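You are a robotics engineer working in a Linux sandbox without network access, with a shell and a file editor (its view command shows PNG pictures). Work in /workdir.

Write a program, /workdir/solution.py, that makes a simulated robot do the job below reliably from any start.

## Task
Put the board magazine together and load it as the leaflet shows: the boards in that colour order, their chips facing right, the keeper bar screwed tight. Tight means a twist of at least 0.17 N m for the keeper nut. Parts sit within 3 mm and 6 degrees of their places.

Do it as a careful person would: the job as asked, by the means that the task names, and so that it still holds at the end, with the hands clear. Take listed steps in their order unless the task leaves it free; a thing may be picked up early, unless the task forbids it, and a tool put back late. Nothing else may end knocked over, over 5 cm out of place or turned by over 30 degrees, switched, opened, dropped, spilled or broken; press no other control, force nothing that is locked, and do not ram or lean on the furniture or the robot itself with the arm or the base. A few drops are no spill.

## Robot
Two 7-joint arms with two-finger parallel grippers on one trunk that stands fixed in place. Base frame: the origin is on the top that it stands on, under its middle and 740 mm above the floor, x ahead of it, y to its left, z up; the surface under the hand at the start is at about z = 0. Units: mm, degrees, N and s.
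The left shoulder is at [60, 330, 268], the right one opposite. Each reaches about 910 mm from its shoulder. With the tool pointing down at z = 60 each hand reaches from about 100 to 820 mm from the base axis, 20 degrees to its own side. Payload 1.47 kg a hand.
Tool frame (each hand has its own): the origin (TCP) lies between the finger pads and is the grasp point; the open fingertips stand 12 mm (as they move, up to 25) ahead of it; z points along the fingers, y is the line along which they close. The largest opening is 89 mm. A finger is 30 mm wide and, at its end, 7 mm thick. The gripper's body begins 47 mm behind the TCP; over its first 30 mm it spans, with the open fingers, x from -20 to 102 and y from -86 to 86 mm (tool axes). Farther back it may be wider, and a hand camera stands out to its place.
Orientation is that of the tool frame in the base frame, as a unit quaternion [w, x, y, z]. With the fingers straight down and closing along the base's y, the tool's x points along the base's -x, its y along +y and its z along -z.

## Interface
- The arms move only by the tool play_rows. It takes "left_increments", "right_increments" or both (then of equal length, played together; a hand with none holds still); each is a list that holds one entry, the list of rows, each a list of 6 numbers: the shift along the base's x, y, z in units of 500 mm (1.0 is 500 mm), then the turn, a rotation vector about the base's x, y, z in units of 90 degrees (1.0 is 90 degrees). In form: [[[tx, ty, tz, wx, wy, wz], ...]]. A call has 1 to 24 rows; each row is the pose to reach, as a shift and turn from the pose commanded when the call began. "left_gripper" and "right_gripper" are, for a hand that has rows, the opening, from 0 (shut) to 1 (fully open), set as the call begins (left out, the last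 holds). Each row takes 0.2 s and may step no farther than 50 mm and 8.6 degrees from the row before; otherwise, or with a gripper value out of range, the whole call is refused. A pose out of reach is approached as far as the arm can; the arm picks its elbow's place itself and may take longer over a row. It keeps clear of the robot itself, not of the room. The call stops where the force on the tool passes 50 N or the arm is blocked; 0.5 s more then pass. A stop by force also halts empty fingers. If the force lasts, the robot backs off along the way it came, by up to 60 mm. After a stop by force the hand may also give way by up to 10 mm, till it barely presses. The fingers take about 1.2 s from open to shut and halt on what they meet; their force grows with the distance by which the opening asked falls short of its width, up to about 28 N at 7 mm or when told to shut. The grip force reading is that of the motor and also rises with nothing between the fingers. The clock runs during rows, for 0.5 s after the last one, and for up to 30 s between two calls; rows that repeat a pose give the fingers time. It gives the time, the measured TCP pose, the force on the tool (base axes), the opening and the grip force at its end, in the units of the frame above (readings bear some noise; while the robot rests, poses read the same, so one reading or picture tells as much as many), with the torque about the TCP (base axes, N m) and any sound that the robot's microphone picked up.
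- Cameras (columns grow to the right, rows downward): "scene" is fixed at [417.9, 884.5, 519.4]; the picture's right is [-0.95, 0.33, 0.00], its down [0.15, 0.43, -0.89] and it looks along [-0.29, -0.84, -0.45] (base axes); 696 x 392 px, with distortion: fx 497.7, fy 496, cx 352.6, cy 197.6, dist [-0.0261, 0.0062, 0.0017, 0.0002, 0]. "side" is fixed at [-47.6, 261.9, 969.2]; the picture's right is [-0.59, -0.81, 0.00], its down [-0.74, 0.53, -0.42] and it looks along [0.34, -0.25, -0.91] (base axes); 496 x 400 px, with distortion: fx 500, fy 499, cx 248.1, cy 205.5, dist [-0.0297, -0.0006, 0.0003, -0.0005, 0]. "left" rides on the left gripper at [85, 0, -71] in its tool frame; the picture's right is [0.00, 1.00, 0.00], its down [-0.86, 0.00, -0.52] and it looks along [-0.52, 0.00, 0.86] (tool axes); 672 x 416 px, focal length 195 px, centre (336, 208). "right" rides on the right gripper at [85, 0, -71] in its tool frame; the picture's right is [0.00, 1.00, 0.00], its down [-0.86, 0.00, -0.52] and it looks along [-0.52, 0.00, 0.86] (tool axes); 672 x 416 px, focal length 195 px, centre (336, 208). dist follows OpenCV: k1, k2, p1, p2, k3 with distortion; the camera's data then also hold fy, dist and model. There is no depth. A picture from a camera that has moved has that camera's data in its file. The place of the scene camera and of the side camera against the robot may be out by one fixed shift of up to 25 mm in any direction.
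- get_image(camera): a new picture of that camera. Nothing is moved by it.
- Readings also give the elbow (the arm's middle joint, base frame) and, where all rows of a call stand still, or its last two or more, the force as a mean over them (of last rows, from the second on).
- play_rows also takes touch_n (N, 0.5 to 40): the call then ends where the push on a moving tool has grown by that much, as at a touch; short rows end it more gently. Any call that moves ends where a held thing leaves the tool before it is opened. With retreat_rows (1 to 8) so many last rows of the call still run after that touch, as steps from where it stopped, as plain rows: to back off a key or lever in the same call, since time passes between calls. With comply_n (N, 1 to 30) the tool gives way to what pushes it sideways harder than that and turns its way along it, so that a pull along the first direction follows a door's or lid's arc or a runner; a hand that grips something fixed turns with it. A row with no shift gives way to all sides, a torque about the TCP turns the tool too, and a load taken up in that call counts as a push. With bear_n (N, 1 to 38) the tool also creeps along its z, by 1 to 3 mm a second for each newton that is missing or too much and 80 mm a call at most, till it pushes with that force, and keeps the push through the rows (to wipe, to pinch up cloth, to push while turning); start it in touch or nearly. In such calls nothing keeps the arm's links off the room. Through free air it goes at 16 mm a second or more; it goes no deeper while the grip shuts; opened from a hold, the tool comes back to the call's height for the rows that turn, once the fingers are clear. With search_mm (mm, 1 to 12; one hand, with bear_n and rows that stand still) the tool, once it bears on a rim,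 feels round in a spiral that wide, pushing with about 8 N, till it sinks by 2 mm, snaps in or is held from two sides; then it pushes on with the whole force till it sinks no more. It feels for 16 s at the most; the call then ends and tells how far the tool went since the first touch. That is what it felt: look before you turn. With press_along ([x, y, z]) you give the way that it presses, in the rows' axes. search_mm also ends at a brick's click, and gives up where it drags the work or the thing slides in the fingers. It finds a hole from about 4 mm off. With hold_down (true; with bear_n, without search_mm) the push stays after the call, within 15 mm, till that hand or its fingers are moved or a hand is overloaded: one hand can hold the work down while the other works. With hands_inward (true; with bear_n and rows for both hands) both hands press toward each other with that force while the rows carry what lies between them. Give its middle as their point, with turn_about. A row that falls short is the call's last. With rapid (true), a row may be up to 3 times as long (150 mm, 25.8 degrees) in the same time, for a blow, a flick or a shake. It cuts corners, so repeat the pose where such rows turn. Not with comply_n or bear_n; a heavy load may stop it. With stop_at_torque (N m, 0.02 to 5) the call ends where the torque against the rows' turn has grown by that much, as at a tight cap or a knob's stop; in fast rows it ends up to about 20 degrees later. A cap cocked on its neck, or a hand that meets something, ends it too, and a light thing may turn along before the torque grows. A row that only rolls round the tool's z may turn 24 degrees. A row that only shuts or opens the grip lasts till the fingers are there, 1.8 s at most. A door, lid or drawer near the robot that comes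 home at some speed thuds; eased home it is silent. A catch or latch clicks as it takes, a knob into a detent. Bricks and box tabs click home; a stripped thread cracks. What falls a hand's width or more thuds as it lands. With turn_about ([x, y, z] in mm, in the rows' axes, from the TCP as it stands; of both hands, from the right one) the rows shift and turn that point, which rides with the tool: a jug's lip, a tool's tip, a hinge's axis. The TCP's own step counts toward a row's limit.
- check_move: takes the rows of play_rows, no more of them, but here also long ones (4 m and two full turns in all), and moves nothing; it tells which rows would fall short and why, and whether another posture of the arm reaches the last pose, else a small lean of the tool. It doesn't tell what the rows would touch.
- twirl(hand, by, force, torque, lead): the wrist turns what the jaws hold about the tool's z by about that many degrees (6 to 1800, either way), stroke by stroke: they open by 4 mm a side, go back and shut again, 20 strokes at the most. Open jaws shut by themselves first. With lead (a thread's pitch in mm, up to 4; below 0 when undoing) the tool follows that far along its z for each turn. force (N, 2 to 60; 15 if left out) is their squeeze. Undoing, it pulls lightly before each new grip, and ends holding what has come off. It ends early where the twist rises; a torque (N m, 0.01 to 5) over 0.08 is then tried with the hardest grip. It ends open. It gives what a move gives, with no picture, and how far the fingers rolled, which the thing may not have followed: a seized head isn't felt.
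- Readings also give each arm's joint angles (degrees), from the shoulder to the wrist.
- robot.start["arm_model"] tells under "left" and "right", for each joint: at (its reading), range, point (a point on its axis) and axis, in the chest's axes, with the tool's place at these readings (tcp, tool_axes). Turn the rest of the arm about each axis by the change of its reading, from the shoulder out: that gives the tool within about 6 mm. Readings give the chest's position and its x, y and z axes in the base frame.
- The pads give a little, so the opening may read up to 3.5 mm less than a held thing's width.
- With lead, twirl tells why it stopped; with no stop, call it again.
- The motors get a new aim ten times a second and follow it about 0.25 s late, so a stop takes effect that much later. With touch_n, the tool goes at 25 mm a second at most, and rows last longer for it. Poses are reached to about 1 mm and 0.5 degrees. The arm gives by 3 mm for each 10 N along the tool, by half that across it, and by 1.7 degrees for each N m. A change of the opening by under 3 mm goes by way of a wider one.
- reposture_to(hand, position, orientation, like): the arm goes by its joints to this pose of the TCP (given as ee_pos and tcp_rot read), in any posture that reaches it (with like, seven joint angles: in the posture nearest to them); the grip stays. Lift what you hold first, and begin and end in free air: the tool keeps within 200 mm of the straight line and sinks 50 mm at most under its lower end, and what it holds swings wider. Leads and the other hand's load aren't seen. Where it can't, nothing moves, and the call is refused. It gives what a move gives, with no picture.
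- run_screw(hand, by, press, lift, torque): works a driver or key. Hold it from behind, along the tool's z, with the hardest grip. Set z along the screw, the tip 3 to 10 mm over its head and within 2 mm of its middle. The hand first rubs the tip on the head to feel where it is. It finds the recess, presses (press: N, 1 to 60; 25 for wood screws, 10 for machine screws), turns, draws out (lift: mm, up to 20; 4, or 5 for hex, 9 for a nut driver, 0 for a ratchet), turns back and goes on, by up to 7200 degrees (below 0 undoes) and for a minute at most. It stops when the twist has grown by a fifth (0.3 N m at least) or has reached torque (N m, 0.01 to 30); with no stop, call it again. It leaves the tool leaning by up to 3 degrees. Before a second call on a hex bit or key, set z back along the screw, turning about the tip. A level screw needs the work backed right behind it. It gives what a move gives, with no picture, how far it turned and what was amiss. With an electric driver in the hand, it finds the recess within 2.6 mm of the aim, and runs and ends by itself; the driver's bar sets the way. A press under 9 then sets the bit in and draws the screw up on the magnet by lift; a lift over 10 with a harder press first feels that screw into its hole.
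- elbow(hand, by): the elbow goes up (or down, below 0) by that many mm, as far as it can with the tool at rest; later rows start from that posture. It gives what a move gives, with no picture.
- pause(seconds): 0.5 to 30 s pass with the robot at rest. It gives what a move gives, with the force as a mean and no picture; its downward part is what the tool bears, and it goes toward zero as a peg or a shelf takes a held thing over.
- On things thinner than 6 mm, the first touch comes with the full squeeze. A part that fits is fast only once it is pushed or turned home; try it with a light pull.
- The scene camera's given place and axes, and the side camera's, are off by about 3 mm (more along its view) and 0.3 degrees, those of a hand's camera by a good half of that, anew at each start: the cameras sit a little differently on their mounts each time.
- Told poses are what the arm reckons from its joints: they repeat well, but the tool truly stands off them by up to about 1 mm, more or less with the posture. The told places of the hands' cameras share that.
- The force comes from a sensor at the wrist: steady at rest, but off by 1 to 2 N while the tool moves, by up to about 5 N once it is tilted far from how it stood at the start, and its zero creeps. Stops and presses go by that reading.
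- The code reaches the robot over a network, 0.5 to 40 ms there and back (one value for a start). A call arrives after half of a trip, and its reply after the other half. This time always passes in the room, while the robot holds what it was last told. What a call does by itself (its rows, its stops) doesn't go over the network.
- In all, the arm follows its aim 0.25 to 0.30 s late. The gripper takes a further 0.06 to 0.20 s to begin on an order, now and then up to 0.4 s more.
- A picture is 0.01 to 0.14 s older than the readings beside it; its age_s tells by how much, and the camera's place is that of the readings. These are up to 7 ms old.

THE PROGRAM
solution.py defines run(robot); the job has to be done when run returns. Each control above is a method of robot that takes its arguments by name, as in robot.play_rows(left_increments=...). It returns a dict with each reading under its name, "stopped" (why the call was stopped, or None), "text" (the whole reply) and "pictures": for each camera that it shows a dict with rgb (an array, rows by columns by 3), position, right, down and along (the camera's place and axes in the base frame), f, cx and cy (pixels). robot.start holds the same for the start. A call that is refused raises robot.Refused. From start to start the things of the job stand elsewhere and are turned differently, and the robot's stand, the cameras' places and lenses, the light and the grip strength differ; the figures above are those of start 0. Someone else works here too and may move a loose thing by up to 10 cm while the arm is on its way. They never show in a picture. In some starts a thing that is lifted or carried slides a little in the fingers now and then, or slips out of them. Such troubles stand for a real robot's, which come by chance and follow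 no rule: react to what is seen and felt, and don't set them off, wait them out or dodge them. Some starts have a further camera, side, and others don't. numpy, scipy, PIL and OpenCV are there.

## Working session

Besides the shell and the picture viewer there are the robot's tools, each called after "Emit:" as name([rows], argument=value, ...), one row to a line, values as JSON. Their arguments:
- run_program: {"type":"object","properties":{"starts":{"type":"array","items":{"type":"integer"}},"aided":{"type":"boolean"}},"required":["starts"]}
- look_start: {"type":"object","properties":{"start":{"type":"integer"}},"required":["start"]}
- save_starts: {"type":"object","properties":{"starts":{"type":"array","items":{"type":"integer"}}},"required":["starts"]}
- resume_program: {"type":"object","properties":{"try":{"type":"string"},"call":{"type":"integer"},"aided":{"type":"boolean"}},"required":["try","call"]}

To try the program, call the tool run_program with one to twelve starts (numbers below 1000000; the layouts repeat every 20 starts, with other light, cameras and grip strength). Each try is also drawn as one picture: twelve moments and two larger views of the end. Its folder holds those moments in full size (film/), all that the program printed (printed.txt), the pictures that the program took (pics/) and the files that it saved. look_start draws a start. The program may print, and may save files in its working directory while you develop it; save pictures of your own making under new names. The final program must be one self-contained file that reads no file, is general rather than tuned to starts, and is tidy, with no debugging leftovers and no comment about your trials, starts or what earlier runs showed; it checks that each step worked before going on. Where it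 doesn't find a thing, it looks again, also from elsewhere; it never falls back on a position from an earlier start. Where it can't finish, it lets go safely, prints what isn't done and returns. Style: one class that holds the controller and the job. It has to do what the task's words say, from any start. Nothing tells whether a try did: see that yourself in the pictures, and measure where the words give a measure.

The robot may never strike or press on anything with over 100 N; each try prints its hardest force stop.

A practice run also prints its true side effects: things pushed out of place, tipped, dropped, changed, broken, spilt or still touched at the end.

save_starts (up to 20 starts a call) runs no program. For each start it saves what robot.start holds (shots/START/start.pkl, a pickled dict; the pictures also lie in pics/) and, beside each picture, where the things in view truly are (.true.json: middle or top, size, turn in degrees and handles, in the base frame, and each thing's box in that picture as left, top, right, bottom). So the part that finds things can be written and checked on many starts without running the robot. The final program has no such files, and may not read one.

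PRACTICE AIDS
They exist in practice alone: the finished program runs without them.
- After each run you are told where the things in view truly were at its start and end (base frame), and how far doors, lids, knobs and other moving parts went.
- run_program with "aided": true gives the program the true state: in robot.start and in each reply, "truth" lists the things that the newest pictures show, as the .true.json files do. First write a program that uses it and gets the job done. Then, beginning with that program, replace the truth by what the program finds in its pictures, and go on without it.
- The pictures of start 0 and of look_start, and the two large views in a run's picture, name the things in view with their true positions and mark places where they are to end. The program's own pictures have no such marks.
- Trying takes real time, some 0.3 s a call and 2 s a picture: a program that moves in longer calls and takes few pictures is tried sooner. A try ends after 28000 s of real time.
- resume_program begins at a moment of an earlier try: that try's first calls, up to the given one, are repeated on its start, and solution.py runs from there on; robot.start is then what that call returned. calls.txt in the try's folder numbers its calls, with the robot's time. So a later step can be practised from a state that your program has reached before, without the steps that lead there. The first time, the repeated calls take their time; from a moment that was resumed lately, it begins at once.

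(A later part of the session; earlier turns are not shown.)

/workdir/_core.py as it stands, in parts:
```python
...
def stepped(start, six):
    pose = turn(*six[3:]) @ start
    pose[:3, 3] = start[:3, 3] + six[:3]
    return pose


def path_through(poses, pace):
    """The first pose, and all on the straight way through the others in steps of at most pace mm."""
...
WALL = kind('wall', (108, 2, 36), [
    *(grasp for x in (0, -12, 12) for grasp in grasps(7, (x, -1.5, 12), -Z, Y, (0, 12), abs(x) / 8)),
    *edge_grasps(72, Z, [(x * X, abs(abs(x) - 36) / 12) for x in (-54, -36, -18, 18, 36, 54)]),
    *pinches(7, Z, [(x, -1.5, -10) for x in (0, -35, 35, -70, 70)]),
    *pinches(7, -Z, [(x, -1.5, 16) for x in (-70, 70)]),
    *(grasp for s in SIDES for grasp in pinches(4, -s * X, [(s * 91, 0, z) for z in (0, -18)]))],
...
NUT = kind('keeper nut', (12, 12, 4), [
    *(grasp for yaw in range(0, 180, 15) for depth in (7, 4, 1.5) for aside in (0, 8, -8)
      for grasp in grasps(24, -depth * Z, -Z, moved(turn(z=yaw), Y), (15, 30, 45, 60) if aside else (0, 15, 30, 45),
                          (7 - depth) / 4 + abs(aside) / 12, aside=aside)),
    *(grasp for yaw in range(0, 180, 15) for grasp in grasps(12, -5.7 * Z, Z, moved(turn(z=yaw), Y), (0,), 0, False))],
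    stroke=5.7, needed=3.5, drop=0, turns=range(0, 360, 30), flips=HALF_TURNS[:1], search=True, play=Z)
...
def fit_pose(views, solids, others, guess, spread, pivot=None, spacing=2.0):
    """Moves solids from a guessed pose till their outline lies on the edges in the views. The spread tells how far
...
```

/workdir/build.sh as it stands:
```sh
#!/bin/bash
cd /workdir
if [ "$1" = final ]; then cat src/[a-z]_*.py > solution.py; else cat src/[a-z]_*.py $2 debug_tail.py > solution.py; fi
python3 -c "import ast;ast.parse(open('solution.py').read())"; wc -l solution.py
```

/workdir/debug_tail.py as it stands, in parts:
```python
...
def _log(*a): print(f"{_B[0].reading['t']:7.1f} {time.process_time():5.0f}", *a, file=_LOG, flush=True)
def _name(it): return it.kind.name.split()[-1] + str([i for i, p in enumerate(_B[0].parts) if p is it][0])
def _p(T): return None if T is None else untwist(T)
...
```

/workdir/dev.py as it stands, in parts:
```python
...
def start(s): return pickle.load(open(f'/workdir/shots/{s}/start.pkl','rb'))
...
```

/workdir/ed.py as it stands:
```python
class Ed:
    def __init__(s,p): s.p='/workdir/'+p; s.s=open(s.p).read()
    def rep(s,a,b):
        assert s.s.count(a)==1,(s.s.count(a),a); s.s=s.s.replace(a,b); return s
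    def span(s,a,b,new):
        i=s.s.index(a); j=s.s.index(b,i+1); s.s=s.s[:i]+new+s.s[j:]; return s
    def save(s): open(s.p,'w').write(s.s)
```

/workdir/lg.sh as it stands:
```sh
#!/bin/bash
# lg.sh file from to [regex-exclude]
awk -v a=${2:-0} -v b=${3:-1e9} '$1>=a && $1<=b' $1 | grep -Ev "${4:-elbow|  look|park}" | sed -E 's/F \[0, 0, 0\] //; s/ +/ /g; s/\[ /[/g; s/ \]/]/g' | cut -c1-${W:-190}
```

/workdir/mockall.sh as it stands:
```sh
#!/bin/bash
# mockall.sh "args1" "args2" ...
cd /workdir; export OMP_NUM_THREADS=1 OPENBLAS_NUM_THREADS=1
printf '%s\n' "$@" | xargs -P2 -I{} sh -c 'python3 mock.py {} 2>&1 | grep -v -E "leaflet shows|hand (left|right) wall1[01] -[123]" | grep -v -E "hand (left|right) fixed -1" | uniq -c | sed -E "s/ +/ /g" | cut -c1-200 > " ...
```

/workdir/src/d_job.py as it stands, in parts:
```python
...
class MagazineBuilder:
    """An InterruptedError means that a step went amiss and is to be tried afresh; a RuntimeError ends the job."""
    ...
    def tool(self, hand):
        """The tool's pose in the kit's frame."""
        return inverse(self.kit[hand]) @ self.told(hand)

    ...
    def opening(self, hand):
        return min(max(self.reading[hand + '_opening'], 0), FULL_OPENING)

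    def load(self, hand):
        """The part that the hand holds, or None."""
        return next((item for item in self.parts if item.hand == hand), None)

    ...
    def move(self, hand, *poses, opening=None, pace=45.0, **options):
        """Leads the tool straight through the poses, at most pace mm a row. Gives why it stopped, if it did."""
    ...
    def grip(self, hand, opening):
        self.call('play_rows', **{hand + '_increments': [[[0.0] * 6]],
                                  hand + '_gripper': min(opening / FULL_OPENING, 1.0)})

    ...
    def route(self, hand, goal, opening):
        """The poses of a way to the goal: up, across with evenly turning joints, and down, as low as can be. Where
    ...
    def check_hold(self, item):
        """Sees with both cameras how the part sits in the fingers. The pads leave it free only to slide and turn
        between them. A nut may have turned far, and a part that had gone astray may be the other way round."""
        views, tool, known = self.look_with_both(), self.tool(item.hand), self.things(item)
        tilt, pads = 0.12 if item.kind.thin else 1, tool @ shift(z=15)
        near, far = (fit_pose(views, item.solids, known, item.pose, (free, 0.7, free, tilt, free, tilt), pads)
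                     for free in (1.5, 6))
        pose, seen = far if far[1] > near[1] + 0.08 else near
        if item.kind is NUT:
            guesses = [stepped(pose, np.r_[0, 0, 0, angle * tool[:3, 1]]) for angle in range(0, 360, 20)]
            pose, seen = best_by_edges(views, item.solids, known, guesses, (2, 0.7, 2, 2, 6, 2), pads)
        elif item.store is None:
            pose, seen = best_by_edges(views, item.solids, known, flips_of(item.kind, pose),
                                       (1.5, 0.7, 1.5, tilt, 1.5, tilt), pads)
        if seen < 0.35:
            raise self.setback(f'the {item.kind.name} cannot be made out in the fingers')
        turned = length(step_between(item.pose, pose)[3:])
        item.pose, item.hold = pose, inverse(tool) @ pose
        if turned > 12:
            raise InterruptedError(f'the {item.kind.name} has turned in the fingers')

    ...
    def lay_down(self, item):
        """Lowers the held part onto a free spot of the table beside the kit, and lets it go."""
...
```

```bash
cd /workdir && python3 - <<'E'
from ed import Ed
e=Ed('src/d_job.py')
e.rep("for angle in range(0, 360, 20)]","for angle in range(-60, 61, 20)]")
e.save()
E
cat > x_drop.py <<'E'


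# ---- development only: lets parts fall on purpose, to test the recovery
_RNG = [None]; _DROPS = {}
_trv = MagazineBuilder.travel
def _travel(self, hand, goal, opening=None, make_room=True):
    item = self.load(hand)
    if _RNG[0] is None:
        r = _RNG[0] = np.random.default_rng(int(self.robot.start['pictures']['left']['rgb'].sum()) % 100000)
        for i in [*r.choice([0, 1, 99]).reshape(1), r.choice([2, 3]), *r.choice(range(4, 12), 2, replace=False), r.choice([12, 99]), r.choice([13, 14])]:
            _DROPS[int(i)] = r.uniform(0.1, 0.95)
        print('drops', _DROPS)
    i = [k for k, p in enumerate(self.parts) if p is item]
    if i and i[0] in _DROPS:
        way = self.route(hand, goal, self.opening(hand))
        if way:
            path = path_through([self.tool(hand), *way, goal], 5); n = int(_DROPS.pop(i[0]) * len(path))
            self.move(hand, *path[:n][::5], path[n])
            _log('DROP', _name(item), _p(item.pose)); item.hand, item.sure = None, False
            self.grip(hand, min(self.opening(hand) + 12, 88)); raise InterruptedError('dropped on purpose')
    return _trv(self, hand, goal, opening, make_room)
MagazineBuilder.travel = _travel
_ins = MagazineBuilder.install
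def _install(self, item):
    try: _ins(self, item)
    except RuntimeError as e:
        print('FAILED', _name(item), e); _log('FAILED', _name(item), e)
        if item.kind is WALL or item.kind is NUT: raise
        if item.hand: self.lay_down(item)
MagazineBuilder.install = _install
E
./mockall.sh 9 '15 14:rim' ; tail m/out_9.txt m/out_15_14_rim.txt; ./build.sh dev x_drop.py
```

```text
==> m/out_9.txt <==
 2 the keeper nut has turned in the fingers; trying again
 1 the magazine is built, loaded and screwed tight
 1 9 sim 1098 real 168 pictures 130

==> m/out_15_14_rim.txt <==
 1 MOCK 70 hand right wall11 -5.1 [130.5 -0.7 98. ]
 1 the keeper nut slipped out; trying again
 3 the keeper nut has turned in the fingers; trying again
 1 the magazine is built, loaded and screwed tight
 1 15 sim 1204 real 180 pictures 141
1794 solution.py
```

```bash
cd /workdir && grep -B8 "has turned" m/log9.txt m/log15.txt | grep -E "edges|fit|turned|take" | sed -E 's/ +/ /g' | cut -c1-180; W=200 ./lg.sh m/log15.txt 60 75 | head -20
```

```text
m/log9.txt- 613.1 130 fit <genexpr> 2 0.94 moved [ 0.3 0.3 0.1 -0.4 0.3 -0. ] at [ 0.9 123.8 172. -0.3 0.5 -30. ]
m/log9.txt- 613.1 130 fit <genexpr> 2 0.94 moved [ 0.3 0.3 0.1 -0.6 0.5 -0. ] at [ 0.9 123.9 172. -0.5 0.8 -30. ]
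m/log9.txt- 613.1 131 edges 2 1 [ 48 105 99 103 97 97 43] [ 1.6 124.4 171.5 10.8 -9.5 -29.9] lean 14 0.69
m/log9.txt: 613.1 131 !! put_in the keeper nut has turned in the fingers
m/log9.txt- 621.2 132 fit <genexpr> 2 0.78 moved [ 0.2 0.3 -0.8 -1.5 0.9 -0.1] at [ 0.8 123.1 170.1 -0.4 1.9 -90. ]
m/log9.txt- 621.2 132 fit <genexpr> 2 0.99 moved [ -0.1 -0.3 -0.1 -11.4 6.2 -0.2] at [ 0.2 123.3 170.9 -4. 13.9 -89.8]
m/log9.txt- 621.2 133 edges 2 2 [51 68 84 84 84 83 44] [ 0.1 123.4 171. -4.5 13.3 -90. ] lean 13 0.98
m/log9.txt: 621.2 133 !! put_in the keeper nut has turned in the fingers
m/log15.txt- 941.1 161 fit <genexpr> 2 0.41 moved [ 0.3 0.7 -0.8 0.2 0.3 0. ] at [ -0.4 -122.9 171.2 0.2 0.5 60.2]
m/log15.txt- 941.1 161 fit <genexpr> 2 0.46 moved [ 0.1 0.7 -0.6 2.7 4.7 -0. ] at [ -0.5 -123.1 171.4 0.2 5.8 60.2]
m/log15.txt- 941.1 162 edges 2 4 [44 65 78 86 97 81 50] [ -0.6 -123.5 171.1 -1.8 27.2 59.4] lean 26 0.56
m/log15.txt: 941.1 162 !! put_in the keeper nut has turned in the fingers
m/log15.txt- 951.1 165 fit <genexpr> 2 0.51 moved [ 0.4 -0.1 -0.1 -0.4 -0.4 -0. ] at [ -0.1 -124. 155.9 -0.5 -0.1 -30.1]
m/log15.txt- 951.1 165 fit <genexpr> 2 0.51 moved [ 0.4 -0.1 -0.2 -1.9 -2.9 -0.2] at [ -0.1 -124. 155.9 -2.5 -2.2 -30.2]
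m/log15.txt- 951.1 166 edges 2 3 [47 55 61 69 60 35 41] [ -0.2 -124.2 155.9 -5.6 -3.3 -30.3] lean 6 0.59
m/log15.txt- 952.0 167 fit <genexpr> 2 0.53 moved [ 0. -0.1 -0.2 -0.5 -0.2 -0. ] at [ -0.2 -123.3 152.9 -0.5 0.2 -30.1]
m/log15.txt- 952.0 167 fit <genexpr> 2 0.58 moved [ 1. -0.5 -0.5 -4.2 -7.1 -0.7] at [ 0.4 -124.2 152.5 -6. -5.5 -30.7]
m/log15.txt- 952.0 167 edges 2 2 [54 59 66 63 57 44 52] [ 0.3 -123.5 153.5 -13. -12.2 -31.8] lean 18 0.56
m/log15.txt: 952.0 167 !! put_in the keeper nut has turned in the fingers
m/log15.txt- 960.9 169 fit <genexpr> 2 0.45 moved [ 0.4 0.1 -0.1 -0.1 -0.4 -0. ] at [ 0.1 -123.9 171.8 -0.2 -0.4 -29.9]
m/log15.txt- 960.9 169 fit <genexpr> 2 0.44 moved [ 0.6 0. -0.2 -1.2 -2.3 -0.3] at [ 0.2 -124.1 171.6 -1.7 -2. -30.1]
m/log15.txt- 960.9 169 edges 2 4 [17 29 54 64 79 72 43] [ -0.6 -123.3 171.6 10.3 11.3 -28.1] lean 15 0.52
m/log15.txt: 960.9 169 !! put_in the keeper nut has turned in the fingers
 63.6 7 r play_ [99.6 -99.7 299.7] op 88.8 [62, -12, -5, 120, -12, 66, -118] 
 63.6 7 racks ['red', 'blue', 'blue', 'green', 'green', 'red', 'green', 'blue'] ['green', 'green', 'blue', 'red', 'green', 'blue', 'blue', 'red']
 63.6 12 likeliest 6 6 [174.1 161. 17.5 1.7 -5.1 -5.3] lean 5 0.97 501
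 63.6 12 likeliest 6 6 [173.9 161.1 17.5 -2.2 6.2 -94.5] lean 6 0.95 502
 63.6 15 likeliest 6 18 [173.9 160.9 17.8 -0. -0. 0.1] lean 0 0.96 505
 63.6 15 likeliest 6 18 [174. 161.1 17.3 -180. 0.4 -0.2] lean 180 0.88 483
 63.6 19 likeliest 6 6 [85.9 -368. 11.3 -51. -13.2 -157.1] lean 37 0.94 203
 63.6 19 likeliest 6 6 [85.7 -368.3 11.8 18. -148.9 7.7] lean 150 0.87 199
 63.6 23 likeliest 6 18 [86.3 -367.8 12. 179.8 -6.7 -0.1] lean 180 0.8 192
 63.6 23 likeliest 6 18 [86.4 -367.8 12.9 -0.1 0.1 -7.6] lean 0 0.8 191
 63.6 23 INSTALL wall0 goal [-38.3 0. 50. 0. 0. 90.]
 63.6 23 take wall0 right cost 3.2 op 11.5 w 7 tip [0. -1.5 12.] z [-0.5 0. -10.] x [0. 10. 0.]
 67.7 23 r play_ [129.9 -0.3 140.3] op 21.0 [62, 19, -6, 107, 3, 54, -36] 
 67.7 24 likeliest 1 1 [132.6 -0.1 43.8 4.4 4.9 89.9] lean 6 0.98 2791
 68.6 24 MOCK hand right wall10 -3.0 [137.9 -0.1 101.5]
 70.1 24 r play_ {'touch_n': 6} [137.7 0.6 98.] op 21.0 [61, 24, -6, 108, 4, 48, -37] 
 70.1 24 MOCK hand right wall11 -5.1 [130.5 -0.7 98.]
 71.4 24 r play_ [130.2 -0.4 98.3] op 11.5 [62, 23, -6, 110, 3, 48, -36] 
 73.3 24 r play_ {'touch_n': 6} [130.2 -0.4 80.6] op 11.5 [61, 25, -6, 110, 3, 46, -37] 
 73.3 24 MOCK gripped wall [0.7 -1.5 36.6] 1
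```

```bash
cd /workdir && python3 - <<'E'
from ed import Ed
e=Ed('src/d_job.py')
i=e.s.index("        near, far = (fit_pose(views, item.solids, known, item.pose"); j=e.s.index("        elif item.store is None:")
e.s=e.s[:i]+'''        starts = [(1.5, 0), (6, 0), *((6, angle) for angle in (-60, -40, -20, 20, 40, 60) if item.kind is NUT)]
        near, *others = (fit_pose(views, item.solids, known, stepped(item.pose, np.r_[0, 0, 0, angle * tool[:3, 1]]),
                                  (free, 0.7, free, tilt, free, tilt), pads) for free, angle in starts)
        far = max(others, key=lambda fit: fit[1])
        pose, seen = far if far[1] > near[1] + 0.08 else near
        if item.store is None and item.kind is not NUT:'''+e.s[j+len("        elif item.store is None:"):]
e.save()
E
W=170 ./lg.sh m/log15.txt 590 945 | grep -E "likel|locate|LOCATE|take|MOCK|!!|HOME|HAND" | head -50; grep -o "15:\[[^]]*\]" mock.py
```

```text
 596.2 119 likeliest 3 7 [174. 161.1 18.1 -0.3 7.9 -157.3] lean 6 1.0 1251
 596.2 119 likeliest 3 7 [174. 161.1 18.1 -0.8 -2.3 -23.2] lean 2 1.0 1249
 596.2 121 likeliest 3 18 [174. 161.1 18.1 0. -0. -1.3] lean 0 1.0 1250
 596.2 121 likeliest 3 18 [174. 161.1 17.7 -180. -0.7 -0.] lean 180 0.83 1201
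 596.2 121 locate gave None [174. 161.1 18.1 0. -0. -1.3]
 596.2 123 take nut13 left cost 3.3 op 42 w 24 tip [0. 0. -7.] z [0. 0. -10.] x [-2.4 9.7 0.]
 598.3 124 likeliest 1 1 [174. 161.1 18. 0. -0. -1.3] lean 0 1.0 562
 602.1 124 MOCK gripped keeper nut [0.7 0. 17.1] 14
 605.7 125 !! call the keeper nut slipped out
 605.7 125 LOCATE nut13
 629.2 129 likeliest 3 7 [183.6 170.9 19.1 2.4 -59.6 33.1] lean 59 0.66 293
 629.2 129 likeliest 3 7 [183.8 171.1 18.2 -150. -48.4 -83.2] lean 124 0.48 272
 629.2 131 likeliest 3 18 [183.9 171.1 19.9 78.5 -52.4 -52.4] lean 90 0.98 386
 629.2 131 likeliest 3 18 [187.2 173. 25.8 67.5 71.9 71.9] lean 90 0.47 269
 660.5 136 likeliest 3 7 [184.8 171.3 20.6 14.1 -128.5 -1.] lean 129 0.61 783
 660.5 136 likeliest 3 7 [185.8 171.7 20.6 -63.5 8. -157.8] lean 44 0.46 740
 660.5 138 likeliest 3 18 [184. 170.9 20. 78.7 -52. -51.9] lean 90 0.96 895
 660.5 138 likeliest 3 18 [185.2 172.6 23.3 22.7 51.7 124.] lean 45 0.42 682
 660.5 138 locate gave None [184. 170.9 20. 78.7 -52. -51.9]
 660.5 139 take nut13 left cost 9.9 op 42 w 24 tip [1. 3.9 -10.9] z [3.7 4. -8.4] x [8.5 2.2 4.8]
 666.5 140 likeliest 1 1 [183.9 170.9 20. 78.8 -51.6 -51.6] lean 90 1.0 291
 670.3 140 MOCK gripped keeper nut [-11.6 0. 22.5] 15
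 694.7 145 MOCK released keeper nut [-0.7 122.8 140. 0.2 -0.2 -30.1]
 697.1 146 HOME nut13 [0. 0. -0.] 0.0
 722.5 147 MOCK twirl [-0.2 1.1 19.9]
 899.0 148 LOCATE nut14
 923.9 153 likeliest 3 7 [85.9 -368. 11.3 -55.7 -10. -124.2] lean 45 0.99 1955
 923.9 153 likeliest 3 7 [85.8 -367.8 11. -57.9 -13.3 -154.7] lean 42 0.88 1897
 923.9 155 likeliest 3 18 [86.3 -367.7 11.6 -0. 0.1 2.7] lean 0 0.53 1680
 923.9 155 likeliest 3 18 [85.9 -368.5 11.7 20.2 116.4 116.9] lean 90 0.57 1628
 923.9 155 locate gave None [86.3 -367.7 11.6 -0. 0.1 2.7]
 923.9 159 take nut14 right cost 2.5 op 42 w 24 tip [0. 0. -4.] z [-0. -0. -10.] x [-8.9 4.6 0.]
 926.4 160 likeliest 1 1 [86.9 -367.6 11.6 0. 0.1 2.7] lean 0 0.63 358
 930.0 160 MOCK gripped keeper nut [0.7 0. 21.5] 16
 941.1 162 !! put_in the keeper nut has turned in the fingers
15:[(320,-248,45),(408,281)]
```

```bash
cd /workdir && ./build.sh dev x_drop.py && cp -r src src_017
```

```text
1793 solution.py
```

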